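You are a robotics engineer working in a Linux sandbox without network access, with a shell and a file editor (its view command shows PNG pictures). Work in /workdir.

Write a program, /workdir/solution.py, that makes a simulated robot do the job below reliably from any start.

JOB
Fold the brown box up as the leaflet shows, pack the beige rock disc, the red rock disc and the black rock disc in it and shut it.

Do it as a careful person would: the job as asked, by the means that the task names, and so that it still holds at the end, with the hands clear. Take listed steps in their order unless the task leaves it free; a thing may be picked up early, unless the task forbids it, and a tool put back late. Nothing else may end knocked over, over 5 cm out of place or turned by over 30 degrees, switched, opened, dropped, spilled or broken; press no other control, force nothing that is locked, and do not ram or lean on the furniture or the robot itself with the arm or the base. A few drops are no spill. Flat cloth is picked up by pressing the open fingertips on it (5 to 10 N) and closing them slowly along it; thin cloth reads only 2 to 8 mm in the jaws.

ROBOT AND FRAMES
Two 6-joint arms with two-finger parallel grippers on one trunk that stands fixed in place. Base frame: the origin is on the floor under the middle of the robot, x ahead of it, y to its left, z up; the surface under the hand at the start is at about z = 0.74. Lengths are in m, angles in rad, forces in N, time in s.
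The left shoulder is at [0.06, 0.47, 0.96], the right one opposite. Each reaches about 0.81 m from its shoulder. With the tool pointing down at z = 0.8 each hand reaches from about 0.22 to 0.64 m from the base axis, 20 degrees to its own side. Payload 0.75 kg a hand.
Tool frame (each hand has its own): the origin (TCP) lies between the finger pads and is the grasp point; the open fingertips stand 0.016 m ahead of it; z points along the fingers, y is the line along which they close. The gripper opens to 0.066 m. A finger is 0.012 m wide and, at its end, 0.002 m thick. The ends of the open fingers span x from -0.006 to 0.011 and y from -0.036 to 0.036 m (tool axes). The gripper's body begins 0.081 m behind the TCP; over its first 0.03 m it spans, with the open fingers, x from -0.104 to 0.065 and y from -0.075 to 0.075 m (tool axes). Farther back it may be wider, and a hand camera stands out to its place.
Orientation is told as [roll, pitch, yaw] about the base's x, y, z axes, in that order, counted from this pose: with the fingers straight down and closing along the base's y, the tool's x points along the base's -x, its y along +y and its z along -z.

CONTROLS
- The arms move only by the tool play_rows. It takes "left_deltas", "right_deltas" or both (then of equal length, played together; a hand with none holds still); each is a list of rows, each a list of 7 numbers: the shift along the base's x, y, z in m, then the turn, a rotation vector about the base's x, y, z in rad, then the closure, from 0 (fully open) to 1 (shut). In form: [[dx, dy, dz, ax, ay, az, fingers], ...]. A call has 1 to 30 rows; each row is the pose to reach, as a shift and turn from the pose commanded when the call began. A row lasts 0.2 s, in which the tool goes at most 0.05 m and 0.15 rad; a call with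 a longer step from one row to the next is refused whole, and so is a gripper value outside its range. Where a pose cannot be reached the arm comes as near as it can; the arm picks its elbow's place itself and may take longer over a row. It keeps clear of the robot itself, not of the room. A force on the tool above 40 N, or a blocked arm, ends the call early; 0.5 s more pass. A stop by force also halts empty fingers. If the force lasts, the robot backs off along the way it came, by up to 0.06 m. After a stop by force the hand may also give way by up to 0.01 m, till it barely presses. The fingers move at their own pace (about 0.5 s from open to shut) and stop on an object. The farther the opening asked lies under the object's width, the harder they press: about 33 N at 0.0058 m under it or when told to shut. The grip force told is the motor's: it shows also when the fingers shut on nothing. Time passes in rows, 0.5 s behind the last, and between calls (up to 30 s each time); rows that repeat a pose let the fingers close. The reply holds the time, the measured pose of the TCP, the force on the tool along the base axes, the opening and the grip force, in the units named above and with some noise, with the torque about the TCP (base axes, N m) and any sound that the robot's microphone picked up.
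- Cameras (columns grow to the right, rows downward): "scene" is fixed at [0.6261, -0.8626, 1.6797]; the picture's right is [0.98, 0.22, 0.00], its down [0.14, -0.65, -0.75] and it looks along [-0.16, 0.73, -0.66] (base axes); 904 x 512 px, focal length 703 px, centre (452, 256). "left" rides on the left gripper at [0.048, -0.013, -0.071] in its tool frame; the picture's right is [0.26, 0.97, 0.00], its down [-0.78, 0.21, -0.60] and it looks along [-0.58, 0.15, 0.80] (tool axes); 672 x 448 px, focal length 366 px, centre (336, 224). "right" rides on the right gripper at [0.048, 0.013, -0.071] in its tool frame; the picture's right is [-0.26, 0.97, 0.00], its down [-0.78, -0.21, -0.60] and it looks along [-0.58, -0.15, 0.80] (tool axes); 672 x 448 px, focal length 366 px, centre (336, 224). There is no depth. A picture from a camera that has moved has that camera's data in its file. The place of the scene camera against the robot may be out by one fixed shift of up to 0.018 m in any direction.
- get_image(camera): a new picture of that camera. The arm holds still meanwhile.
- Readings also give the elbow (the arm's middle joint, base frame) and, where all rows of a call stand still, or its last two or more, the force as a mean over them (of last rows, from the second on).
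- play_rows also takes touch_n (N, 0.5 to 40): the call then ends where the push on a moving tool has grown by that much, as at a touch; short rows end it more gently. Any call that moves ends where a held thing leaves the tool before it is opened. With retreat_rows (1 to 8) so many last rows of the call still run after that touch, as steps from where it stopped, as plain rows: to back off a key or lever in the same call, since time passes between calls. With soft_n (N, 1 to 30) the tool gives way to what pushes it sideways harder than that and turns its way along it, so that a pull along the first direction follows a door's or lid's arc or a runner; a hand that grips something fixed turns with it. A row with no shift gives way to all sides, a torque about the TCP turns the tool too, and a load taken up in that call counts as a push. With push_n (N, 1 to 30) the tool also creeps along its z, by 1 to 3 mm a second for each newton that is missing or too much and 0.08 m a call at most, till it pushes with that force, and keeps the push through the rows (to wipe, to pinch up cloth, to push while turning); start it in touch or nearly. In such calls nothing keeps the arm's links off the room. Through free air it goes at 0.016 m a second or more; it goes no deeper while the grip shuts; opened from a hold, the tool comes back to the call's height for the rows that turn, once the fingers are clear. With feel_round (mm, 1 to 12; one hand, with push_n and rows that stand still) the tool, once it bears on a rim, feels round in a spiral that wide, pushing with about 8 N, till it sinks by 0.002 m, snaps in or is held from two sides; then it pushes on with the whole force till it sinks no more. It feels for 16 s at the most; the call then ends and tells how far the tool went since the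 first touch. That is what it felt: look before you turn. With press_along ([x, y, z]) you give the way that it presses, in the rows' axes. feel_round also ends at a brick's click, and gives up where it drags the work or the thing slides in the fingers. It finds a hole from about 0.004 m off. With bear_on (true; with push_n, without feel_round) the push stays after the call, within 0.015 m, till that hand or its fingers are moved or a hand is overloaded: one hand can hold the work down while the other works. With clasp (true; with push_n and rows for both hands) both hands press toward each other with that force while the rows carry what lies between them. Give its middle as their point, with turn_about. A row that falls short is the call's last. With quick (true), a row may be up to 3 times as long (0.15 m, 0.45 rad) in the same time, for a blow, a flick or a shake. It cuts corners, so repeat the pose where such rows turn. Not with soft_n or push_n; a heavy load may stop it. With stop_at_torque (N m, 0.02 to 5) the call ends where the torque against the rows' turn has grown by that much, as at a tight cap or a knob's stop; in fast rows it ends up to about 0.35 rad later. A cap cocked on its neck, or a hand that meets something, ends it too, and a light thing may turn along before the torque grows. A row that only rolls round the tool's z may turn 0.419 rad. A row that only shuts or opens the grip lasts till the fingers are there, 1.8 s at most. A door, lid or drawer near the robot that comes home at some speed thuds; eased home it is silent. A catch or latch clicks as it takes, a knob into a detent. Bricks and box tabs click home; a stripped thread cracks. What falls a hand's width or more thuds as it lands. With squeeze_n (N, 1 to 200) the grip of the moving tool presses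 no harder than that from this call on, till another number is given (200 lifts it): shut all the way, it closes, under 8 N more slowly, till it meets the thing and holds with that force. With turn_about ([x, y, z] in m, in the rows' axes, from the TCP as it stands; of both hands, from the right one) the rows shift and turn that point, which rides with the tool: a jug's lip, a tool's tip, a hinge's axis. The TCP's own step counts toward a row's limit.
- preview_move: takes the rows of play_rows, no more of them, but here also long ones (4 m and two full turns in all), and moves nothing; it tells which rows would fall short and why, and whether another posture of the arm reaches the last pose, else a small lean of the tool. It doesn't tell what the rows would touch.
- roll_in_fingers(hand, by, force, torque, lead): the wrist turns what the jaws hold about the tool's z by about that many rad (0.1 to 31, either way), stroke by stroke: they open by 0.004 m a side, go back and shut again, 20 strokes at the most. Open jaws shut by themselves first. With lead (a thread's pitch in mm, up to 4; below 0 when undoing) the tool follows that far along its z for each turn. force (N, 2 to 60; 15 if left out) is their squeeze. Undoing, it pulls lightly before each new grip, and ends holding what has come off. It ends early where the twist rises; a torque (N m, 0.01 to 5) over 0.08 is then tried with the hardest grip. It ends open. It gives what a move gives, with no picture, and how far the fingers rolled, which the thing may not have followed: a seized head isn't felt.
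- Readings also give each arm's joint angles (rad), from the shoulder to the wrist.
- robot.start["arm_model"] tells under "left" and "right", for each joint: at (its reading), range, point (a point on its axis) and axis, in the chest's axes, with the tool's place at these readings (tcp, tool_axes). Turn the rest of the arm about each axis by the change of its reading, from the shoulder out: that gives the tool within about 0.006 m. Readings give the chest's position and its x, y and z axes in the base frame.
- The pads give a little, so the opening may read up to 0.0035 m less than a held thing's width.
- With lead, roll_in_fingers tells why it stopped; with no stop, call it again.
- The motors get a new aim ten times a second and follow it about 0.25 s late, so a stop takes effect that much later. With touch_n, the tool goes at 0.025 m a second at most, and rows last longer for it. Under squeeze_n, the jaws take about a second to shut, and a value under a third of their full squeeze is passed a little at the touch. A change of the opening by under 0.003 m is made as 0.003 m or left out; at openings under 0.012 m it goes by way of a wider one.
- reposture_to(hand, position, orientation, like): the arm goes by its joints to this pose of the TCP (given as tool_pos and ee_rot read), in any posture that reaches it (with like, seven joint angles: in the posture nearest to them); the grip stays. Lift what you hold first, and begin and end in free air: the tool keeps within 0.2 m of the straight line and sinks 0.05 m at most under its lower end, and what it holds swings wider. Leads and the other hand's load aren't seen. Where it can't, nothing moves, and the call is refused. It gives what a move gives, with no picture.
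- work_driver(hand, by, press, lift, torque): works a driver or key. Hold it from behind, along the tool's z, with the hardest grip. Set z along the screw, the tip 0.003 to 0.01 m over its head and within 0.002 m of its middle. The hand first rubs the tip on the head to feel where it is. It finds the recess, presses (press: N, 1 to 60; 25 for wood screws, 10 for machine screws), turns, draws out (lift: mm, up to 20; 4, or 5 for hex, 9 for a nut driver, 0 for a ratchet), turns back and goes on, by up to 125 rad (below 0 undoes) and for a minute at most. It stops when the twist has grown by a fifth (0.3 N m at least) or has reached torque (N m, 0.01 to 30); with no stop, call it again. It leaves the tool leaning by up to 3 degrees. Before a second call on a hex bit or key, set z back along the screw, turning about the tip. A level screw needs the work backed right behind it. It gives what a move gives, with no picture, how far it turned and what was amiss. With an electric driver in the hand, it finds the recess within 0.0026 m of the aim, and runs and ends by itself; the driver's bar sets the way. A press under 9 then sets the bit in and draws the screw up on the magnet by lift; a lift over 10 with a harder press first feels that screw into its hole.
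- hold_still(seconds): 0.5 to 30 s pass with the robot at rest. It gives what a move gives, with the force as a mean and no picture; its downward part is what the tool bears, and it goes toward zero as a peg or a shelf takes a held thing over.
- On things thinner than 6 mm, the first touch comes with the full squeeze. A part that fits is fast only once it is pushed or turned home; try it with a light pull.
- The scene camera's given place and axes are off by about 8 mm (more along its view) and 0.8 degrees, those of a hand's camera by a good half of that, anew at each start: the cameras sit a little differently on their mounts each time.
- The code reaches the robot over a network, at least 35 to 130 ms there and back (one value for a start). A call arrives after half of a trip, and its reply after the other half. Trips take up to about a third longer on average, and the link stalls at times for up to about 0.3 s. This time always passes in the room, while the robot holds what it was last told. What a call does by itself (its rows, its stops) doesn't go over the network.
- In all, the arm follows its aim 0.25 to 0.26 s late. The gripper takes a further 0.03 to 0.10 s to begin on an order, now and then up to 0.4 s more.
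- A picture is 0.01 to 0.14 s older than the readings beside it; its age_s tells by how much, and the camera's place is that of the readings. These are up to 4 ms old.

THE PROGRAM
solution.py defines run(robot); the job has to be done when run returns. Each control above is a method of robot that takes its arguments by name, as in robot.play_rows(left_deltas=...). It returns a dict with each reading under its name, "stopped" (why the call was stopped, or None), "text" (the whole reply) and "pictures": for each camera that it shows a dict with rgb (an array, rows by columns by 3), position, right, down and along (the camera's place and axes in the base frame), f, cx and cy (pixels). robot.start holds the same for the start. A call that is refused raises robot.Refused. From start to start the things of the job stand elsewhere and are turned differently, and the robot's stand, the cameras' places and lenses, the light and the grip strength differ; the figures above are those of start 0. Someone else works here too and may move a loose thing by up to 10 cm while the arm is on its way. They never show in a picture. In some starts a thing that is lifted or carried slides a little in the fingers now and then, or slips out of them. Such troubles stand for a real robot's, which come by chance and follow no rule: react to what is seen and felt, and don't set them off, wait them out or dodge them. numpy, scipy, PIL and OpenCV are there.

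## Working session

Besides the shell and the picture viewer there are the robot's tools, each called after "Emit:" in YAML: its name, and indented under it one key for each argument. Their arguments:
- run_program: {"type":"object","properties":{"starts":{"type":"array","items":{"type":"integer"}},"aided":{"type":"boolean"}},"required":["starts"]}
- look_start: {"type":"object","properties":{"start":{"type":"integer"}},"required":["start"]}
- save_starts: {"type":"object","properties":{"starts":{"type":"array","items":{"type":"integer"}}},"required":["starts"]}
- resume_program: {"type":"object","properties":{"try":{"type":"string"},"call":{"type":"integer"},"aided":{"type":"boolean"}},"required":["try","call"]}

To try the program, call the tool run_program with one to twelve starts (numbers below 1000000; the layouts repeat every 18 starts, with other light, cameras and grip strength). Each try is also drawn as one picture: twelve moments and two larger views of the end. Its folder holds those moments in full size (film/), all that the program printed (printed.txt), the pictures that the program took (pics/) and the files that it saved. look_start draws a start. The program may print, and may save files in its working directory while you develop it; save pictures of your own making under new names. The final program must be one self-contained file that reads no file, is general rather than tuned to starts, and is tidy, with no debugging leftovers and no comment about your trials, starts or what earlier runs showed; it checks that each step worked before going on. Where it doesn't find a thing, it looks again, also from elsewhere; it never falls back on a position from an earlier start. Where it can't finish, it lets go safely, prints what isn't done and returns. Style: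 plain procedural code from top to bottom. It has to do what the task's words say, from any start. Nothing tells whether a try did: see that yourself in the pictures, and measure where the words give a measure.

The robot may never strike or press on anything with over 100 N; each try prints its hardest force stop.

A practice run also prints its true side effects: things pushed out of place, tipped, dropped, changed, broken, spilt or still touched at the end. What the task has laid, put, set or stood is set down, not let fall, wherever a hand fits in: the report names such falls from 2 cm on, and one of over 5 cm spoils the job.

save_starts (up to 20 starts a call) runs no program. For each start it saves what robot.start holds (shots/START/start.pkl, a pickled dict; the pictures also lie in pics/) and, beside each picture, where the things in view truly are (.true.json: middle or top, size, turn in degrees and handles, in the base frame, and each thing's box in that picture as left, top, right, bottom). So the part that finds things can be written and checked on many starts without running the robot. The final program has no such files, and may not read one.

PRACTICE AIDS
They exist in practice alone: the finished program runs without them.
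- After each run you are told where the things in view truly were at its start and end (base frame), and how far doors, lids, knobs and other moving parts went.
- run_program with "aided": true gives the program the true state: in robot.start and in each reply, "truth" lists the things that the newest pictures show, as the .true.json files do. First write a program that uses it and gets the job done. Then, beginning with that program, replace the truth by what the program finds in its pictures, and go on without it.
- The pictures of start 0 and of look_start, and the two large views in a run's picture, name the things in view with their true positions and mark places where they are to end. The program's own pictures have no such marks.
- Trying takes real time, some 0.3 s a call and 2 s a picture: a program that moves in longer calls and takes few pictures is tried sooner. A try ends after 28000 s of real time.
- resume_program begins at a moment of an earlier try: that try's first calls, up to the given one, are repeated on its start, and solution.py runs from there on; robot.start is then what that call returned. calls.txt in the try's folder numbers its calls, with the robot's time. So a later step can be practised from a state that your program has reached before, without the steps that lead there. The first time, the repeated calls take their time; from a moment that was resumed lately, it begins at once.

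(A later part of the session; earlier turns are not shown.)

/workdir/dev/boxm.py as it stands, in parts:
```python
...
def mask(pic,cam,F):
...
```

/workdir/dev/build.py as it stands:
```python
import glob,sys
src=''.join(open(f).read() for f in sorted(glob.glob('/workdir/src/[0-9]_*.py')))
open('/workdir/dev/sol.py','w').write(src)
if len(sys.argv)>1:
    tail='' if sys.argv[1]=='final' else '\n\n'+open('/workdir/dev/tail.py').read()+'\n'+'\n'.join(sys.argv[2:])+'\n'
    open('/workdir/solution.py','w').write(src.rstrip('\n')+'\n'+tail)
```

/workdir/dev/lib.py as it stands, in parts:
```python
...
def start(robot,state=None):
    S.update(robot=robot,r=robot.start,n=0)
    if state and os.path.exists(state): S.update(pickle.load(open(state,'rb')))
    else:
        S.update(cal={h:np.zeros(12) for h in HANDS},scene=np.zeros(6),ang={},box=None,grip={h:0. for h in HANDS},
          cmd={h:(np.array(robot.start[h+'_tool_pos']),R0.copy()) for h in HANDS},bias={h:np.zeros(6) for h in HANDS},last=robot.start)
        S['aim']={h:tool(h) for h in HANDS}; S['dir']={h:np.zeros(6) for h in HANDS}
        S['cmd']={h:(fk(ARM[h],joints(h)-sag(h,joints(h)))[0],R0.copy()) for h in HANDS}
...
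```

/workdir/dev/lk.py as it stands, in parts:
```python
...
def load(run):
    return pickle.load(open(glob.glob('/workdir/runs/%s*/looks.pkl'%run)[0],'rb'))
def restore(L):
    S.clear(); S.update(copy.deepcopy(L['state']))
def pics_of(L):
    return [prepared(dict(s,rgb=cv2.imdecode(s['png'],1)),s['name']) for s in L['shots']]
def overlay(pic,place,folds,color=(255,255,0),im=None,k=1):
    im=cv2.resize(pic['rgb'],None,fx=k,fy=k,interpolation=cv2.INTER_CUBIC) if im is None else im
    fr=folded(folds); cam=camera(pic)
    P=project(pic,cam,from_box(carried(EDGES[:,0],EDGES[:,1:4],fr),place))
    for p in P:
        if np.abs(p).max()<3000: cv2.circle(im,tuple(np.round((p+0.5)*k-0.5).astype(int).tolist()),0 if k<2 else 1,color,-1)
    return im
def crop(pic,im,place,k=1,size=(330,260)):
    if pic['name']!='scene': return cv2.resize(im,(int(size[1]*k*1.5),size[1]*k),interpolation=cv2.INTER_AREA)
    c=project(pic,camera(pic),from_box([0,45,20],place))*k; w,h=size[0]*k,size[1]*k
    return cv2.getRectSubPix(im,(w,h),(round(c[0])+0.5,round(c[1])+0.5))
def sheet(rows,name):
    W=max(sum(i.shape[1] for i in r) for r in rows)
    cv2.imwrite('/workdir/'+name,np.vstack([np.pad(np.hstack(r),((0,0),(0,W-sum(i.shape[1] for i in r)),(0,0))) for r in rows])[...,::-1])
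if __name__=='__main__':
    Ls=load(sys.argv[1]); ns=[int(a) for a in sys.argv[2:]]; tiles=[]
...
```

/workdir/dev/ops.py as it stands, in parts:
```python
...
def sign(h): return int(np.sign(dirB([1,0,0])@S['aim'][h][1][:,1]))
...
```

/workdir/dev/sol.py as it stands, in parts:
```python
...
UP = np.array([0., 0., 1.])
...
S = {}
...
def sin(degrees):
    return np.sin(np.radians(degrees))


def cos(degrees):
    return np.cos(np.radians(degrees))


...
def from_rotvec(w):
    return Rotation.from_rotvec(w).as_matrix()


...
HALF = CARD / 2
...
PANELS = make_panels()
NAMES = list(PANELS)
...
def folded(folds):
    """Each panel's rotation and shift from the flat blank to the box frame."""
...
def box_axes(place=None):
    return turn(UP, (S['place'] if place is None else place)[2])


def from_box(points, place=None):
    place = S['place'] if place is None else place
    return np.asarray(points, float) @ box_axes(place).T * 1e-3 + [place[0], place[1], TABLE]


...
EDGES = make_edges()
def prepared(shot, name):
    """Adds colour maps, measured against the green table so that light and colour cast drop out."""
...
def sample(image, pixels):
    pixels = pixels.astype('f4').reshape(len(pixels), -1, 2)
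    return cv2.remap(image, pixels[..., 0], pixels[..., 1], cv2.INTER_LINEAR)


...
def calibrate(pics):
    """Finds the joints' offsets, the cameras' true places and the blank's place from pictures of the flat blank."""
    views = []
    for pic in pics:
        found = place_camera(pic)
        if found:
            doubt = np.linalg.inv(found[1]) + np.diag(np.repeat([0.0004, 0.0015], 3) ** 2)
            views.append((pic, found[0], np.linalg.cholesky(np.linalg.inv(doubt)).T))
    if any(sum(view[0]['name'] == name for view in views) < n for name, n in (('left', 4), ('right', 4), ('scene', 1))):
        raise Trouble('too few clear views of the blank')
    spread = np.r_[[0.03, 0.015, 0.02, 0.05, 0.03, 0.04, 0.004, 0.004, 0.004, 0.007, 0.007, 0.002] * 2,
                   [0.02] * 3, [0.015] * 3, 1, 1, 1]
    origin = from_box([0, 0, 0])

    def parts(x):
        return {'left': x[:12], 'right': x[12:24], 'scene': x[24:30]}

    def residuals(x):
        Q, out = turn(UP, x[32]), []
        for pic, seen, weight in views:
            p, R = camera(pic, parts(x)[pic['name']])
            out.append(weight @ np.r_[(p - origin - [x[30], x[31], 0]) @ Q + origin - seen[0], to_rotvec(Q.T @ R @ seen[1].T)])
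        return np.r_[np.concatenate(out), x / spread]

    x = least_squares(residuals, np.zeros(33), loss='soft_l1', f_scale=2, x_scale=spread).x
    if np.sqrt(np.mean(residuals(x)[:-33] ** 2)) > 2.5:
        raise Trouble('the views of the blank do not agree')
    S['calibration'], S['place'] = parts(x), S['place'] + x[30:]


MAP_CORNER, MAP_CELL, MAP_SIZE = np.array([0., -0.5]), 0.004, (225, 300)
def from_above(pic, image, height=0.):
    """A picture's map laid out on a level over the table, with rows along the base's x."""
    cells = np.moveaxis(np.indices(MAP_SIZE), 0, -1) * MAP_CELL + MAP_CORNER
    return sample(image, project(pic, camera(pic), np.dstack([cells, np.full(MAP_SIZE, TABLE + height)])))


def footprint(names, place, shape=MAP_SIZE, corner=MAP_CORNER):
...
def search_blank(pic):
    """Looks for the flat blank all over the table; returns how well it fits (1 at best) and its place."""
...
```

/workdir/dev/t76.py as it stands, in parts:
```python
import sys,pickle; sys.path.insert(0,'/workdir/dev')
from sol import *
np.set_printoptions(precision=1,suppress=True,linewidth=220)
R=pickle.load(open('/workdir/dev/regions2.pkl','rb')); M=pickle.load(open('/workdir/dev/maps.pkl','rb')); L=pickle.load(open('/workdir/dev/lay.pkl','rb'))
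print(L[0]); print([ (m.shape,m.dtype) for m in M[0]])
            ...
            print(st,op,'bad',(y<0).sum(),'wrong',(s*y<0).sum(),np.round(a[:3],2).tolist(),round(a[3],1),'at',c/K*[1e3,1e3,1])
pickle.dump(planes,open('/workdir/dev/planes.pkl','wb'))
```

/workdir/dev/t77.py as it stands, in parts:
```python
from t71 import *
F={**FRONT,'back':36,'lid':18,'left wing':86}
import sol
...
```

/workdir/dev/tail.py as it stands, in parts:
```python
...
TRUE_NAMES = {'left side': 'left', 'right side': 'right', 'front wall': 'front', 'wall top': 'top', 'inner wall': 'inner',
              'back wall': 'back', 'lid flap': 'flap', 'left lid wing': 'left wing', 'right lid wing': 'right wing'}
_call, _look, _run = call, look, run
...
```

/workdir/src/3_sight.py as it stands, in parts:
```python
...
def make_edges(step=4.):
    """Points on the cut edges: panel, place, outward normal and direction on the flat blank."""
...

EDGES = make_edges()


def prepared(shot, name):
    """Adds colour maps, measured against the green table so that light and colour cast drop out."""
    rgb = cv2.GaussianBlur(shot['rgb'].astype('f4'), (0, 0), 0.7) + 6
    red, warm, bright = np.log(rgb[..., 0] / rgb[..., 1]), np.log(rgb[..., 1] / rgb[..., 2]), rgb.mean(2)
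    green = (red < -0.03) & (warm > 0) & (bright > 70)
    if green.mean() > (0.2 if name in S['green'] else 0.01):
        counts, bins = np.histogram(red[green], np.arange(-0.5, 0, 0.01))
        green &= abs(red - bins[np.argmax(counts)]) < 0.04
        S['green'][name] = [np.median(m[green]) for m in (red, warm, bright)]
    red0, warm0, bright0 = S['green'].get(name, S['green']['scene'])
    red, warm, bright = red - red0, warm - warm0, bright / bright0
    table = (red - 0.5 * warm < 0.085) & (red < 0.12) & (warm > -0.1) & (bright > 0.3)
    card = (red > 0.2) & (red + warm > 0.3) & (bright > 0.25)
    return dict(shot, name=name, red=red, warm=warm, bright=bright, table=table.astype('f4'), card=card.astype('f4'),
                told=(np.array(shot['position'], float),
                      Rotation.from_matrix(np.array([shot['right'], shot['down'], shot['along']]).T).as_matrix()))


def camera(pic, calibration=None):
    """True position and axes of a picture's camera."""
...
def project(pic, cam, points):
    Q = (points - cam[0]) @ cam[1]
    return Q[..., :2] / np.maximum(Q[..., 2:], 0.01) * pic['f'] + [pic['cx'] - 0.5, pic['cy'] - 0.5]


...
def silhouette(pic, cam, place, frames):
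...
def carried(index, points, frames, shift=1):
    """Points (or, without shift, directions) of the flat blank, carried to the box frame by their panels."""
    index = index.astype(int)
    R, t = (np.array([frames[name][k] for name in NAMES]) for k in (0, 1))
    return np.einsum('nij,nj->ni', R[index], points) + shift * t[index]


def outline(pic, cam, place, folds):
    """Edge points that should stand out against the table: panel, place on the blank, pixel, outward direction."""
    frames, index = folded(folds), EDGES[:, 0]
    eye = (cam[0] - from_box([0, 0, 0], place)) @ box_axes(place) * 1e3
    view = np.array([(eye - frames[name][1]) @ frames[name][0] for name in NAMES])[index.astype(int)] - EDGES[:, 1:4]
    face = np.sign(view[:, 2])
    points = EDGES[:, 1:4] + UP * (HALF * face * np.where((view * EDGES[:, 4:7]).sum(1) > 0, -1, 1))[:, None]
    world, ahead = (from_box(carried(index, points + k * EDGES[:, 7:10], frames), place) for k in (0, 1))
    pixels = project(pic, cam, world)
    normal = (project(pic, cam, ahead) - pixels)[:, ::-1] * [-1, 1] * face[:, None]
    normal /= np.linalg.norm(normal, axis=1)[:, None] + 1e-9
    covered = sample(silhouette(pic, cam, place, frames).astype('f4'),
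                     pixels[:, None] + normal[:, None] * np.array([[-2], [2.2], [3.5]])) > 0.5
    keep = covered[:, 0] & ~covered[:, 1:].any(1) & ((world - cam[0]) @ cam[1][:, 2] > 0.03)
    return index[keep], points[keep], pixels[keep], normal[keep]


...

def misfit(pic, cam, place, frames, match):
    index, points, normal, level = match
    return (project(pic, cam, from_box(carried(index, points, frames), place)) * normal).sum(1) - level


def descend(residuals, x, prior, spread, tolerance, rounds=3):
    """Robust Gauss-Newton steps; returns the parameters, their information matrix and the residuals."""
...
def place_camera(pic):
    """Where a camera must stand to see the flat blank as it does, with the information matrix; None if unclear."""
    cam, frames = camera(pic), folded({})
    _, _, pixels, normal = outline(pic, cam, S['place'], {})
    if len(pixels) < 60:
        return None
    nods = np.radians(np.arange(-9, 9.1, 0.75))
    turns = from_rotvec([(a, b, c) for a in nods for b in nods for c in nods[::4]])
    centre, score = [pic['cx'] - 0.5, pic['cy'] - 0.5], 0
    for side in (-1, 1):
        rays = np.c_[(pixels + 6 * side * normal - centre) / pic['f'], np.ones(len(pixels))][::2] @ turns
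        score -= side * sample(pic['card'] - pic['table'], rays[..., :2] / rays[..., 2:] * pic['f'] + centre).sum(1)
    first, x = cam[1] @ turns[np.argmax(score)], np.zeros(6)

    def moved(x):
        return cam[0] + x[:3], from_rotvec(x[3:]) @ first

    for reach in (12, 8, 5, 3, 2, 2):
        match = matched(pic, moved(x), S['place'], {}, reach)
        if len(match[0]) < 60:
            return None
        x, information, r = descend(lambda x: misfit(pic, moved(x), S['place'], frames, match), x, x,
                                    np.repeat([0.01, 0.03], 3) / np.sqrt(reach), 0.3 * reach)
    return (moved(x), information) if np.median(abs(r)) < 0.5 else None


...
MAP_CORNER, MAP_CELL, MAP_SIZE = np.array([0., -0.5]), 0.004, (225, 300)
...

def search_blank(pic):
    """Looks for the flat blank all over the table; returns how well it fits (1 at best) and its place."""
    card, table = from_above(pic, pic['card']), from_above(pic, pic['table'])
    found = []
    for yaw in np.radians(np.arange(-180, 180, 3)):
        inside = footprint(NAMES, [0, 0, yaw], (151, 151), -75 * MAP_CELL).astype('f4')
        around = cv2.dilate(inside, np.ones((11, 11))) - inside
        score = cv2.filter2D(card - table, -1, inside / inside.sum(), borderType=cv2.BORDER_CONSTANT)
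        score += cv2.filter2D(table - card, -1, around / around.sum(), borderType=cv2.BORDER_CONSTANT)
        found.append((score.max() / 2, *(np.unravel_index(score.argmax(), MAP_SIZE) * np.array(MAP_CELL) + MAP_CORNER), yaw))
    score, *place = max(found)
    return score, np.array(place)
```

```bash
cd /workdir && ls shots | head -50 | tr '\n' ' '; ls shots/0 shots/0/pics; cat > dev/t78.py <<'E'
import sys,pickle,glob; sys.path.insert(0,'/workdir/dev')
from sol import *
np.set_printoptions(precision=1,suppress=True,linewidth=220)
def start_pic(k):
    st=pickle.load(open('/workdir/shots/%d/start.pkl'%k,'rb'))
    S.update(green={},calibration={'scene':np.zeros(6)})
    return prepared(st['pictures']['scene'],'scene')
def hulls(mask,least):
    out=np.zeros(mask.shape,np.uint8)
    for c in cv2.findContours(cv2.morphologyEx(mask.astype('u1'),cv2.MORPH_OPEN,np.ones((3,3))),cv2.RETR_EXTERNAL,cv2.CHAIN_APPROX_SIMPLE)[0]:
        if cv2.contourArea(c)>least: cv2.fillPoly(out,[cv2.convexHull(c)],1)
    return out
if __name__=='__main__':
  tiles=[]
  for k in range(18):
    pic=start_pic(k); table,card,bright=(from_above(pic,pic[n]) for n in('table','card','bright'))
    top=hulls(table>0.5,3000); things=hulls((cv2.erode(top,np.ones((5,5)))>0)&(table<0.5)&(card<0.5)&(bright>0.9),100)
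    im=np.dstack([from_above(pic,pic['rgb'][...,c].astype('f4')) for c in range(3)]).astype('u1')
    for m,c in((top,(0,0,255)),(things,(255,0,0))): cv2.drawContours(im,cv2.findContours(m,0,2)[0],-1,c,1)
    im=np.ascontiguousarray(im[::-1,::-1]); cv2.putText(im,str(k),(3,15),0,0.5,(255,255,0)); tiles.append(im)
  cv2.imwrite('/workdir/v.png',np.vstack([np.hstack(tiles[i:i+5]+[tiles[0]*0]*(5-len(tiles[i:i+5]))) for i in range(0,18,5)])[...,::-1])
E
python3 dev/t78.py
```

```text
0 1 10 11 12 13 14 15 16 17 2 3 4 5 6 7 8 9 shots/0:
pics
start.pkl

shots/0/pics:
000_left.json
000_left.png
000_left.true.json
000_right.json
000_right.png
000_right.true.json
000_scene.json
000_scene.png
000_scene.true.json
```

View /workdir/v.png

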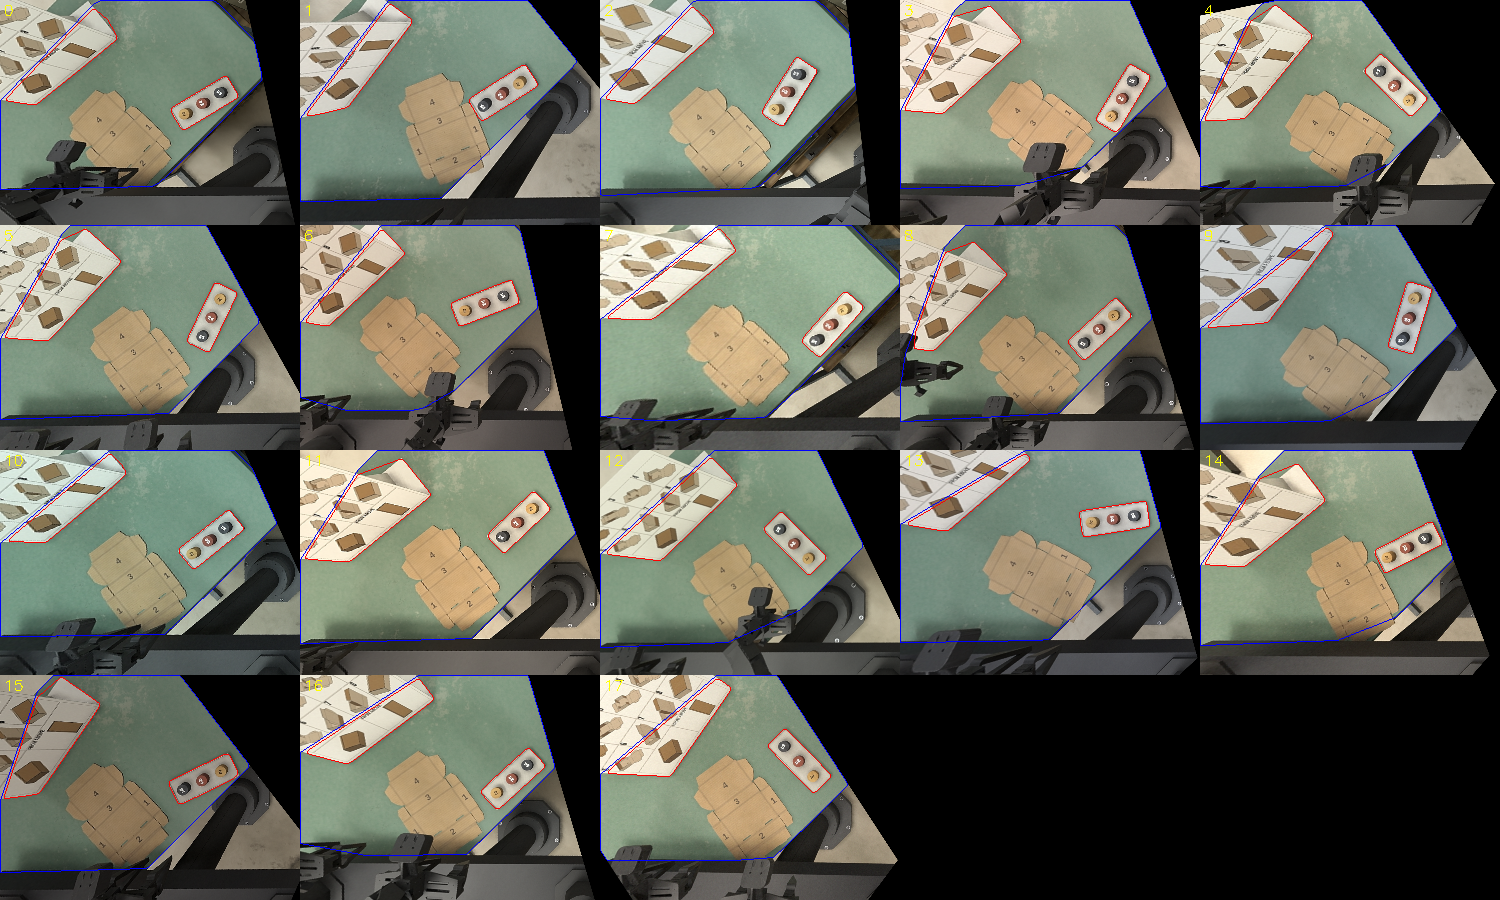

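```bash
cd /workdir && cat > dev/t79.py <<'E'
from t78 import *
import itertools
planes=pickle.load(open('/workdir/dev/planes.pkl','rb')); L=pickle.load(open('/workdir/dev/lay.pkl','rb'))
def depth(st,P):
    X=P*[1e3,1e3,2.6]; return np.min([X@a+b for op,a,b in planes[st] if 'flap' not in op],0)
def pts(names):
    E=EDGES[np.isin(EDGES[:,0],[NAMES.index(n) for n in names])]; return E[::2,1:4]
base=np.array([(a*96.5,b*61.5,0) for a in(1,-1) for b in(1,-1)])
lidp=['back','lid','flap','left wing','right wing']; frontp=['front','top','inner']
FP={'ears':pts(NAMES),'front':pts(['base']+lidp+frontp),'lid':pts(['base','back','lid'])}
def fields(k):
    pic=start_pic(k); table,card,bright=(from_above(pic,pic[n]) for n in('table','card','bright'))
    fit,place=search_blank(pic)
    top=hulls((table>0.5)|(footprint(['base','back','front','left','right','lid'],place)>0),3000); things=hulls((cv2.erode(top,np.ones((5,5)))>0)&(table<0.5)&(card<0.5)&(bright>0.9),100)
    sd=lambda m:(cv2.distanceTransform(m,cv2.DIST_L2,5)-cv2.distanceTransform(1-m,cv2.DIST_L2,5))*4
    return sd(top),sd(1-things),place,fit
def at_(F,P,pp):
    c,s=np.cos(np.radians(P[:,2]))[:,None],np.sin(np.radians(P[:,2]))[:,None]
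    W=np.dstack([P[:,:1]+(c*pp[:,0]-s*pp[:,1])*1e-3,P[:,1:2]+(s*pp[:,0]+c*pp[:,1])*1e-3])
    return sample(F,((W-MAP_CORNER)/MAP_CELL)[...,::-1]).min(1)
if __name__=='__main__':
    F={k:fields(k) for k in range(18)}; pickle.dump(F,open('/workdir/dev/fields.pkl','wb'))
    for st,lo,hi in (('ears',(0.35,0.10,-42),(0.42,0.24,-15)),('front',(0.29,0.04,-48),(0.40,0.14,-20)),('lid',(0.285,0.06,-46),(0.36,0.18,-18))):
        P=np.array(list(itertools.product(np.arange(lo[0],hi[0],0.005),np.arange(lo[1],hi[1],0.005),np.arange(lo[2],hi[2],2)))); d=depth(st,P); P,d=P[d>0],d[d>0]
        print(st,len(P),'max depth',d.max(),P[d.argmax()]*[1e3,1e3,1])
        for k in range(18):
            sup,free=at_(F[k][0],P,base),at_(F[k][1],P,FP[st]); sc=np.min([d,sup+25,free-3],0)+0.02*d+0.01*np.minimum(free,30); i=sc.argmax()
            print('  ',k,P[i]*[1e3,1e3,1],'depth %.0f support %.0f free %.0f'%(d[i],sup[i],free[i]),'  start',F[k][2]*[1e3,1e3,57.3],'%.2f'%F[k][3])
E
cd dev; python3 t79.py
```

```text
ears 3718 max depth 54.54570352425421 [415. 235. -16.]
   0 [385. 215. -16.] depth 30 support 127 free 35   start [308. 184. -45.] 0.79
   1 [390. 195. -30.] depth 30 support 161 free 32   start [340. 108. -69.] 0.77
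   2 [385. 230. -24.] depth 28 support 136 free 27   start [308. 192. -48.] 0.85
   3 [380. 170. -16.] depth 27 support 91 free 33   start [356. 100. -39.] 0.75
   4 [385. 165. -32.] depth 29 support 123 free 35   start [320. 100. -33.] 0.80
   5 [380. 155. -32.] depth 24 support 130 free 29   start [324. 112. -54.] 0.90
   6 [390. 235. -24.] depth 32 support 104 free 34   start [380. 228. -45.] 0.87
   7 [390. 185. -16.] depth 34 support 160 free 39   start [348. 116. -45.] 0.89
   8 [370. 195. -24.] depth 14 support 121 free 16   start [304. 148. -45.] 0.86
   9 [385. 160. -34.] depth 25 support 146 free 29   start [280. 120. -36.] 0.68
   10 [400. 205. -16.] depth 42 support 134 free 45   start [328. 128. -54.] 0.85
   11 [375. 155. -16.] depth 22 support 129 free 25   start [352.  68. -51.] 0.94
   12 [370. 145. -16.] depth 18 support 94 free 21   start [288. 116. -54.] 0.69
   13 [410. 225. -16.] depth 50 support 168 free 55   start [368. 100. -27.] 0.76
   14 [370. 160. -16.] depth 18 support 109 free 21   start [296.  68. -63.] 0.82
   15 [385. 210. -26.] depth 28 support 155 free 32   start [308. 200. -45.] 0.82
   16 [400. 205. -16.] depth 42 support 114 free 45   start [344. 136. -54.] 0.81
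   17 [380. 150. -34.] depth 22 support 114 free 27   start [328. 100. -54.] 0.86
front 2210 max depth 28.6667656320311 [335.  40. -26.]
   0 [310.  85. -26.] depth 14 support 31 free 17   start [308. 184. -45.] 0.79
   1 [325.  60. -26.] depth 23 support 16 free 24   start [340. 108. -69.] 0.77
   2 [310.  75. -24.] depth 17 support 34 free 21   start [308. 192. -48.] 0.85
   3 [330.  45. -26.] depth 26 support 9 free 32   start [356. 100. -39.] 0.75
   4 [335.  40. -26.] depth 29 support 22 free 71   start [320. 100. -33.] 0.80
   5 [330.  45. -26.] depth 26 support 59 free 32   start [324. 112. -54.] 0.90
   6 [350.  70. -34.] depth 18 support -5 free 28   start [380. 228. -45.] 0.87
   7 [335.  40. -26.] depth 29 support 68 free 39   start [348. 116. -45.] 0.89
   8 [295.  95. -24.] depth 10 support 39 free 14   start [304. 148. -45.] 0.86
   9 [325.  55. -26.] depth 23 support 38 free 27   start [280. 120. -36.] 0.68
   10 [335.  40. -26.] depth 29 support 40 free 32   start [328. 128. -54.] 0.85
   11 [335.  40. -26.] depth 29 support 68 free 105   start [352.  68. -51.] 0.94
   12 [335.  40. -26.] depth 29 support 24 free 40   start [288. 116. -54.] 0.69
   13 [335.  40. -26.] depth 29 support 9 free 130   start [368. 100. -27.] 0.76
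   14 [320.  60. -24.] depth 20 support 29 free 25   start [296.  68. -63.] 0.82
   15 [305.  85. -24.] depth 14 support 22 free 17   start [308. 200. -45.] 0.82
   16 [310.  75. -24.] depth 17 support 21 free 21   start [344. 136. -54.] 0.81
   17 [335.  40. -26.] depth 29 support 56 free 74   start [328. 100. -54.] 0.86
lid 2558 max depth 34.91123654364014 [320.  95. -20.]
   0 [305. 110. -26.] depth 33 support 41 free 43   start [308. 184. -45.] 0.79
   1 [320.  95. -20.] depth 35 support 30 free 42   start [340. 108. -69.] 0.77
   2 [305. 110. -26.] depth 33 support 49 free 42   start [308. 192. -48.] 0.85
   3 [320.  95. -20.] depth 35 support 13 free 99   start [356. 100. -39.] 0.75
   4 [320.  95. -20.] depth 35 support 30 free 129   start [320. 100. -33.] 0.80
   5 [320.  95. -20.] depth 35 support 68 free 71   start [324. 112. -54.] 0.90
   6 [345. 100. -22.] depth 20 support -4 free 57   start [380. 228. -45.] 0.87
   7 [320.  95. -20.] depth 35 support 84 free 126   start [348. 116. -45.] 0.89
   8 [300. 115. -28.] depth 33 support 46 free 37   start [304. 148. -45.] 0.86
   9 [320.  95. -20.] depth 35 support 49 free 66   start [280. 120. -36.] 0.68
   10 [320.  95. -20.] depth 35 support 52 free 79   start [328. 128. -54.] 0.85
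   11 [320.  95. -20.] depth 35 support 68 free 120   start [352.  68. -51.] 0.94
   12 [320.  95. -20.] depth 35 support 31 free 104   start [288. 116. -54.] 0.69
   13 [320.  95. -20.] depth 35 support 30 free 165   start [368. 100. -27.] 0.76
   14 [320.  95. -20.] depth 35 support 40 free 47   start [296.  68. -63.] 0.82
   15 [300. 115. -28.] depth 33 support 45 free 42   start [308. 200. -45.] 0.82
   16 [320.  95. -20.] depth 35 support 32 free 48   start [344. 136. -54.] 0.81
   17 [320.  95. -20.] depth 35 support 48 free 125   start [328. 100. -54.] 0.86
```

```bash
cd /workdir && python3 - <<'E'
p='/workdir/src/3_sight.py'; s=open(p).read()
s=s.replace('''EDGES = make_edges()
''','''def make_raster():
    """Which panel covers each square mm of the flat blank."""
    raster = np.full((2 * RASTER_CENTRE,) * 2, 255, np.uint8)
    for index, (_, _, _, outline) in enumerate(PANELS.values()):
        cv2.fillPoly(raster, [np.round(outline + RASTER_CENTRE).astype('i4')], index)
    return raster


RASTER_CENTRE = 260
EDGES, RASTER = make_edges(), make_raster()
''')
s=s.replace('''    return dict(shot, name=name, red=red, warm=warm, bright=bright, table=table.astype('f4'), card=card.astype('f4'),
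''','''    slope = np.hypot(*np.gradient(np.log(bright)))
    ridge = cv2.GaussianBlur(slope, (0, 0), 0.6 if name == 'scene' else 1.5)
    return dict(shot, name=name, red=red, warm=warm, bright=bright, table=table.astype('f4'), card=card.astype('f4'),
                ridge=ridge / (ridge + 0.05),
''')
a=s.index('def outline(pic'); b=s.index('def misfit(')
s=s[:a]+'''def edges(pic, cam, place, folds):
    """The edge points in view: panel, place on the blank, pixel, outward direction, and whether no card lies behind."""
    frames, index, panel = folded(folds), EDGES[:, 0].astype(int), np.arange(len(NAMES))
    R, t = (np.array([frames[name][k] for name in NAMES]) for k in (0, 1))
    eye = np.einsum('kji,kj->ki', R, (cam[0] - from_box([0, 0, 0], place)) @ box_axes(place) * 1e3 - t)
    view = eye[index] - EDGES[:, 1:4]
    face, cut_shows = np.sign(view[:, 2]), (view * EDGES[:, 4:7]).sum(1) > 0
    points = EDGES[:, 1:4] + UP * (HALF * face * np.where(cut_shows, -1, 1))[:, None]
    spots, ahead = (carried(index, points + k * EDGES[:, 7:10], frames) for k in (0, 1))
    world = from_box(spots, place)
    pixels = project(pic, cam, world)
    normal = (project(pic, cam, from_box(ahead, place)) - pixels)[:, ::-1] * [-1, 1] * face[:, None]
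    normal /= np.linalg.norm(normal, axis=1)[:, None] + 1e-9
    covered = sample(silhouette(pic, cam, place, frames), pixels[:, None] + normal[:, None] * np.array([[-2], [2.2], [3.5]])) > 0
    free = covered[:, 0] & ~covered[:, 1:].any(1)
    rays = np.einsum('kji,nkj->nki', R, spots[:, None] - t) - eye
    share = -eye[:, 2] / rays[..., 2]
    cells = np.clip(eye[:, :2] + share[..., None] * rays[..., :2] + RASTER_CENTRE, 0, len(RASTER) - 1).astype(int)
    hidden = (RASTER[cells[..., 1], cells[..., 0]] == panel) & (share > 0) & (share < 1) & (panel != index[:, None])
    inner = covered.all(1) & ~hidden.any(1) & (EDGES[:, 10] > 0) & (R[index, 2, 2] < 0.95)
    points[inner & cut_shows, 2] = 0
    pixels = project(pic, cam, from_box(carried(index, points, frames), place))
    keep = (free | inner) & ((world - cam[0]) @ cam[1][:, 2] > 0.03)
    return index[keep], points[keep], pixels[keep], normal[keep], free[keep]


def matched(pic, cam, place, folds, reach):
    """Edge points, each with the line across the picture on which an edge of its kind really shows near it."""
    index, points, pixels, normal, free = edges(pic, cam, place, folds)
    if not len(index):
        return index, points, normal, index
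    s, rows = np.arange(-reach - 2.5, reach + 2.6, 0.5), np.arange(len(index))
    red, card, table, ridge = (sample(pic[k], pixels[:, None] + normal[:, None] * s[:, None])
                               for k in ('red', 'card', 'table', 'ridge'))
    rim = (red[:, 3:-7] - red[:, 7:-3]) * (red[:, :-10] - red[:, 10:] > 0.15) * (card[:, :-10] > 0.5) * (table[:, 10:] > 0.5)
    crest = (ridge[:, 5:-5] > np.maximum(ridge[:, 4:-6], ridge[:, 6:-4])) & (np.minimum(card[:, :-10], card[:, 10:]) > 0.5)
    strength = np.where(free[:, None], rim, crest * (ridge[:, 5:-5] - 0.35)) * (1 - 0.3 * abs(s[5:-5]) / (reach + 3))
    first = np.argmax(strength, 1)
    window = red[rows[:, None], first[:, None] + np.arange(11)]
    share = np.clip((window - window[:, -1:]) / np.maximum(window[:, :1] - window[:, -1:], 1e-3), 0, 1)
    level = (pixels * normal).sum(1) + s[first] + np.where(free, 0.5 * (share.sum(1) - 0.5), 2.5)
    good = strength[rows, first] > 0.05
    return index[good], points[good], normal[good], level[good]


def agreement(pic, cam, place, folds):
    """For each edge point in view: 1 where the picture shows it, -1 where it shows otherwise, 0 where it cannot tell."""
    _, _, pixels, normal, free = edges(pic, cam, place, folds)
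    if not len(free):
        return np.zeros(0)
    card, table, ridge = (sample(pic[k], pixels[:, None] + normal[:, None] * np.array([[-2.5], [0], [2.5]]))
                          for k in ('card', 'table', 'ridge'))
    return np.where(free, card[:, 0] * table[:, 2] - table[:, 0] - card[:, 2],
                    card[:, 0] * card[:, 2] * np.clip(4 * (ridge[:, 1] - 0.35), -1, 1) - table.max(1))


'''+s[b:]
s=s.replace("_, _, pixels, normal = outline(pic, cam, S['place'], {})","_, _, pixels, normal, _ = edges(pic, cam, S['place'], {})")
a=s.index('def search_blank(')
s=s[:a]+'''def search_box(pic, yaws):
    """Looks for the box, folded as it is, all over the table; returns how well it fits (1 at best) and its place."""
    seen, found = from_above(pic, pic['card'] - pic['table']), []
    centre = np.round((S['place'][:2] - MAP_CORNER) / MAP_CELL)
    for yaw in np.radians(yaws):
        shape = silhouette(pic, camera(pic), np.r_[centre * MAP_CELL + MAP_CORNER, yaw], folded(S['folds']))
        inside = cv2.getRectSubPix(from_above(pic, shape.astype('f4')), (181, 181), centre[::-1].tolist())
        around = cv2.dilate(inside, np.ones((11, 11))) - inside
        score = cv2.filter2D(seen, -1, inside / inside.sum() - around / around.sum(), borderType=cv2.BORDER_CONSTANT) / 2
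        found.append((score.max(), *(np.unravel_index(score.argmax(), MAP_SIZE) * np.array(MAP_CELL) + MAP_CORNER), yaw))
    score, *place = max(found)
    return score, np.array(place)


HINGES = NAMES[1:]


def refine(pics, x, prior, spread, reaches):
    """Fits the box to pictures. x holds its place, its hinges' angles and a small shift and turn of the hand's camera."""
    for reach in reaches:
        matches = [matched(pic, view(pic, x), x[:3], angles(x), reach) for pic in pics]

        def residuals(x):
            frames = folded(angles(x))
            return np.concatenate([misfit(pic, view(pic, x), x[:3], frames, match) for pic, match in zip(pics, matches)]) / 2

        x, information, _ = descend(residuals, x, prior, spread, 0.15 * reach + 0.1, 2)
    return x, np.sqrt(np.diag(np.linalg.inv(information + np.diag(spread ** -2.))))


def angles(x):
    return dict(zip(HINGES, x[3:-6]))


def view(pic, x):
    p, R = camera(pic)
    return (p, R) if pic['name'] == 'scene' else (p + x[-6:-3], from_rotvec(x[-3:]) @ R)


def measure(pics, expected):
    """Finds the box's place and folds near the last known ones; the expected hinges have been worked on since.

    Returns the share of the edges that agree with the pictures.
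    """
    def rating(x):
        return np.concatenate([agreement(pic, view(pic, x), x[:3], angles(x)) for pic in pics])

    before = S['folds']
    prior = np.r_[S['place'], [expected.get(name, before[name]) for name in HINGES], np.zeros(6)]
    spread = np.r_[0.02, 0.02, 0.1, [10 if name in expected else 2 for name in HINGES], [0.0015] * 3, [0.005] * 3]
    x, _ = refine(pics, prior, prior, spread, (14, 8, 4))
    for k, name in enumerate(HINGES, 3):
        if name in expected:
            low, high = sorted((before[name], expected[name]))
            tries = [np.r_[x[:k], angle, x[k + 1:]] for angle in np.arange(low - 16, high + 17, 2.)]
            x = max(tries, key=lambda x: rating(x).sum() - 0.1 * abs(x[k] - expected[name]))
            prior[k] = x[k]
    x, doubt = refine(pics, x, prior, spread, (6, 4, 3, 2))
    S['place'], S['folds'], S['doubt'] = x[:3], angles(x), angles(doubt)
    votes = rating(x)
    return votes.clip(0).sum() / (abs(votes).sum() + 10)
'''
open(p,'w').write(s)
E
cat > dev/t80.py <<'E'
from lk import *
k3=np.array([1e3,1e3,57.3])
for run in sys.argv[1].split(','):
  Ls=load(run); ns=[int(a) for a in sys.argv[2:]]; tiles=[]
  for L in Ls:
    if L['by']=='calibrate' or L['place'] is None or (ns and L['n'] not in ns): continue
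    restore(L); pics=pics_of(L); t=time.process_time(); q=measure(pics,L['expected']); t=time.process_time()-t
    print(L['n'],L['by'],'q %.2f'%q,'cpu %.1f'%t,(S['place']-L['place'])*k3,
       '; '.join('%s%s %.0f%+.1f(%.1f)'%('*'*(n in L['expected']),n,v,S['folds'][n]-v,S['doubt'][n]) for n,v in L['folds'].items() if n in L['expected'] or abs(S['folds'][n]-v)>2.5))
    if ns:
        for pic in pics:
            k=2; im=overlay(pic,S['place'],S['folds'],k=k); tiles.append(crop(pic,im,S['place'],k))
  if ns: sheet([tiles[i:i+2] for i in range(0,len(tiles),2)],'v.png')
E
python3 dev/build.py; cd dev; python3 t80.py 080
```

```text
40 fold_sides q 0.97 cpu 0.2 [-1.   1.8 -0.1] 
51 bite_side q 0.95 cpu 0.5 [-1.3  1.9 -0.1] *left 22-1.0(2.2)
70 fold_sides q 0.96 cpu 0.2 [-1.6  2.6 -0.2] left 37-12.5(1.7)
83 bite_side q 0.93 cpu 0.6 [-1.2  1.7 -0. ] *left 75-0.5(0.9)
90 settle q 0.94 cpu 0.2 [-1.1  1.5  0.2] 
101 bite_side q 0.96 cpu 0.5 [-1.3  1.8  0.1] *right 3+0.1(1.4)
112 bite_side q 0.96 cpu 0.5 [-1.7  1.9 -0.1] *right 21-1.4(1.0)
123 bite_side q 0.95 cpu 0.5 [-1.4  2.  -0.1] *right 31-1.3(0.9)
132 bite_side q 0.97 cpu 0.5 [-1.5  1.7 -0.2] *right 39-1.2(0.7)
144 bite_side q 0.96 cpu 0.6 [-1.4  1.5  0.1] *right 70-1.4(0.6)
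158 crease_side q 0.97 cpu 0.9 [-1.3  1.6  0.1] *left 91+0.0(0.6); *left front ear -23+0.3(0.7); *left back ear -23+0.7(1.4)
167 crease_side q 0.96 cpu 1.0 [-1.4  1.6  0. ] *right 89+0.4(0.5); *right front ear -18-1.1(0.5); *right back ear -18-0.0(1.6)
179 roll_ear q 0.96 cpu 0.9 [-1.3  1.2 -0.2] *left back ear 85-0.1(0.5)
189 roll_ear q 0.94 cpu 0.8 [-1.   1.9  0.1] *right back ear 84-0.1(0.6)
196 tuck_ear q 0.96 cpu 0.4 [-1.1  1.6 -0.1] *right back ear 92+7.4(5.3)
209 fold_ears q 0.97 cpu 0.2 [-1.6  1.7  0.1] 
216 settle q 0.97 cpu 0.3 [-1.1  1.6  0. ] 
235 roll_ear q 0.92 cpu 0.9 [-1.1  1.6 -0.1] *left front ear 82+0.1(0.3)
243 tuck_ear q 0.97 cpu 0.4 [-1.2  1.8 -0. ] *left front ear 89+0.8(0.6)
256 roll_ear q 0.96 cpu 0.9 [-1.4  1.3 -0.1] *right front ear 83+0.3(0.4)
264 tuck_ear q 0.97 cpu 0.4 [-1.5  1.7 -0.1] *right front ear 91+0.7(0.6)
267 fold_front q 0.97 cpu 0.2 [-1.6  1.7 -0.1] 
273 raise_front q 0.95 cpu 0.2 [-1.5  1.7 -0.1] right 84-2.6(0.9)
283 raise_front q 0.95 cpu 0.8 [-2.1  2.8 -0.1] *inner 1-1.4(7.5); *top 1-2.9(6.9); *front 2+5.3(1.8)
292 raise_front q 0.96 cpu 0.8 [-1.3  1.4 -0.1] *inner 0-0.9(7.2); *top 0+1.3(7.0); *front 27-0.2(2.0)
305 fold_front q 0.95 cpu 1.8 [-1.4  1.7  0. ] *top 82+9.9(7.1); *front 89-6.7(1.3)
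315 fold_front q 0.95 cpu 0.8 [-1.1  1.7  0.1] *top 85+10.3(7.1); *front 89-7.0(1.3)
317 fold_lid q 0.97 cpu 0.2 [-1.1  1.7  0.1] 
343 roll_wing q 0.93 cpu 1.3 [-1.5  1.4 -0. ] *left wing 66-0.3(0.7); *back 44-0.9(1.2); *lid 16+0.8(1.5)
351 tuck_wing q 0.97 cpu 0.5 [-1.   1.1 -0.1] *left wing 89-1.7(0.8)
355 fold_lid q 0.95 cpu 0.3 [-1.   2.  -0.2] 
375 roll_wing q 0.95 cpu 1.1 [-0.6  2.1  0. ] *back 31+0.9(0.9); *right wing 60+0.1(0.9); flap -1+3.3(1.7); *lid 20-1.0(1.3)
383 tuck_wing q 0.96 cpu 0.6 [-0.8  2.   0.1] *right wing 76+0.5(1.1); lid 17+2.7(0.9)
393 tuck_wing q 0.84 cpu 0.5 [-0.9  1.9  0.2] *right wing 76+0.1(1.4)
401 tuck_wing q 0.88 cpu 0.5 [-1.   1.9 -0.2] *right wing 76+16.6(1.3)
408 tuck_wing q 0.73 cpu 0.5 [-0.3  1.7 -1.5] back 41+4.9(1.3); *right wing 76+14.8(1.7); lid 15+3.9(1.6)
421 fold_lid q 0.97 cpu 0.3 [-0.9  2.1 -0.3] 
432 fold_lid q 0.97 cpu 0.3 [-1.1  2.1 -0.3] 
```

```bash
cd /workdir && cat > dev/t81.py <<'E'
from t78 import *
import json
np.set_printoptions(precision=2,suppress=True,linewidth=220)
tiles=[]
for k in range(18):
    pic=start_pic(k); T=json.load(open('/workdir/shots/%d/pics/000_scene.true.json'%k)); T=T if isinstance(T,list) else T['things']
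    D=[t for t in T if t['name']=='rock disc']; out=[]
    for t in D:
        l,tp,r,b=t['box']; c=np.array([(l+r)/2,(tp+b)/2]); a=np.linspace(0,6.28,40); w=(r-l)/2
        ring=c+[0,-0.15*w]+0.68*w*np.c_[np.cos(a),0.7*np.sin(a)]; side=c+np.c_[np.linspace(-.4,.4,9)*w,np.full(9,0.62*w)]
        out.append((np.array([np.median(sample(pic[n],ring)) for n in('red','warm','bright')]),np.array([np.median(sample(pic[n],side)) for n in('red','warm','bright')])))
    out.sort(key=lambda o:o[0][1]); print(k,*[str(a)+str(b)+' |' for a,b in out])
    c=np.mean([np.reshape(t['box'],(2,2)).mean(0) for t in D],0); tiles.append(cv2.resize(cv2.getRectSubPix(pic['rgb'],(160,130),tuple(c)),None,fx=1.5,fy=1.5))
cv2.imwrite('/workdir/v.png',np.vstack([np.hstack(tiles[i:i+6]) for i in range(0,18,6)])[...,::-1])
E
cd dev; python3 t81.py
```

```text
0 [ 0.13 -0.15  0.65][ 0.13 -0.12  0.34] | [0.6  0.01 0.84][0.6  0.04 0.41] | [0.34 0.25 1.21][0.39 0.3  0.56] |
1 [ 0.15 -0.15  0.65][ 0.16 -0.11  0.34] | [0.61 0.   0.82][0.58 0.02 0.45] | [0.37 0.27 1.11][0.37 0.28 0.64] |
2 [ 0.13 -0.14  0.66][ 0.15 -0.11  0.32] | [0.58 0.03 0.83][0.57 0.04 0.39] | [0.32 0.25 1.15][0.38 0.28 0.54] |
3 [ 0.12 -0.14  0.62][ 0.12 -0.14  0.55] | [0.6  0.03 0.77][0.6  0.04 0.56] | [0.33 0.27 1.14][0.39 0.36 0.64] |
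4 [ 0.13 -0.14  0.67][ 0.13 -0.13  0.39] | [0.59 0.03 0.87][0.62 0.04 0.6 ] | [0.32 0.27 1.21][0.36 0.29 0.9 ] |
5 [ 0.13 -0.15  0.67][ 0.13 -0.14  0.63] | [0.61 0.02 0.8 ][0.63 0.02 0.82] | [0.35 0.28 1.15][0.33 0.27 1.23] |
6 [ 0.13 -0.14  0.65][ 0.13 -0.15  0.65] | [0.61 0.03 0.8 ][0.57 0.01 0.77] | [0.34 0.29 1.1 ][0.35 0.26 0.87] |
7 [ 0.14 -0.14  0.64][ 0.17 -0.08  0.36] | [0.55 0.01 0.88][0.58 0.07 0.48] | [0.3  0.22 1.18][0.37 0.31 0.71] |
8 [ 0.14 -0.14  0.72][ 0.14 -0.15  0.54] | [0.61 0.01 0.89][0.63 0.01 0.74] | [0.35 0.26 1.2 ][0.33 0.23 1.21] |
9 [ 0.14 -0.16  0.7 ][ 0.14 -0.14  0.42] | [0.63 0.02 0.86][0.63 0.03 0.5 ] | [0.35 0.26 1.21][0.37 0.3  0.76] |
10 [ 0.14 -0.16  0.66][ 0.14 -0.15  0.37] | [ 0.61 -0.01  0.79][ 0.58 -0.01  0.41] | [0.36 0.25 1.13][0.38 0.25 0.59] |
11 [ 0.13 -0.15  0.63][ 0.13 -0.13  0.36] | [0.61 0.02 0.83][0.65 0.05 0.47] | [0.33 0.26 1.2 ][0.36 0.35 0.72] |
12 [ 0.14 -0.15  0.63][ 0.13 -0.14  0.46] | [0.62 0.01 0.78][0.6  0.   0.72] | [0.36 0.28 1.09][0.37 0.26 0.95] |
13 [ 0.15 -0.16  0.71][ 0.14 -0.15  0.64] | [0.64 0.01 0.84][0.66 0.04 0.53] | [0.36 0.27 1.18][0.39 0.3  0.66] |
14 [ 0.13 -0.15  0.63][ 0.14 -0.12  0.36] | [0.6  0.02 0.81][0.57 0.03 0.43] | [0.34 0.26 1.15][0.38 0.28 0.57] |
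15 [ 0.14 -0.15  0.68][ 0.14 -0.12  0.36] | [0.62 0.02 0.86][0.63 0.04 0.47] | [0.36 0.28 1.19][0.41 0.37 0.66] |
16 [ 0.14 -0.16  0.64][ 0.13 -0.16  0.62] | [0.61 0.01 0.83][ 0.59 -0.    0.8 ] | [0.35 0.27 1.22][0.38 0.27 0.86] |
17 [ 0.14 -0.14  0.65][ 0.13 -0.15  0.64] | [0.61 0.03 0.81][0.59 0.01 0.79] | [0.33 0.27 1.15][0.36 0.28 1.06] |
```

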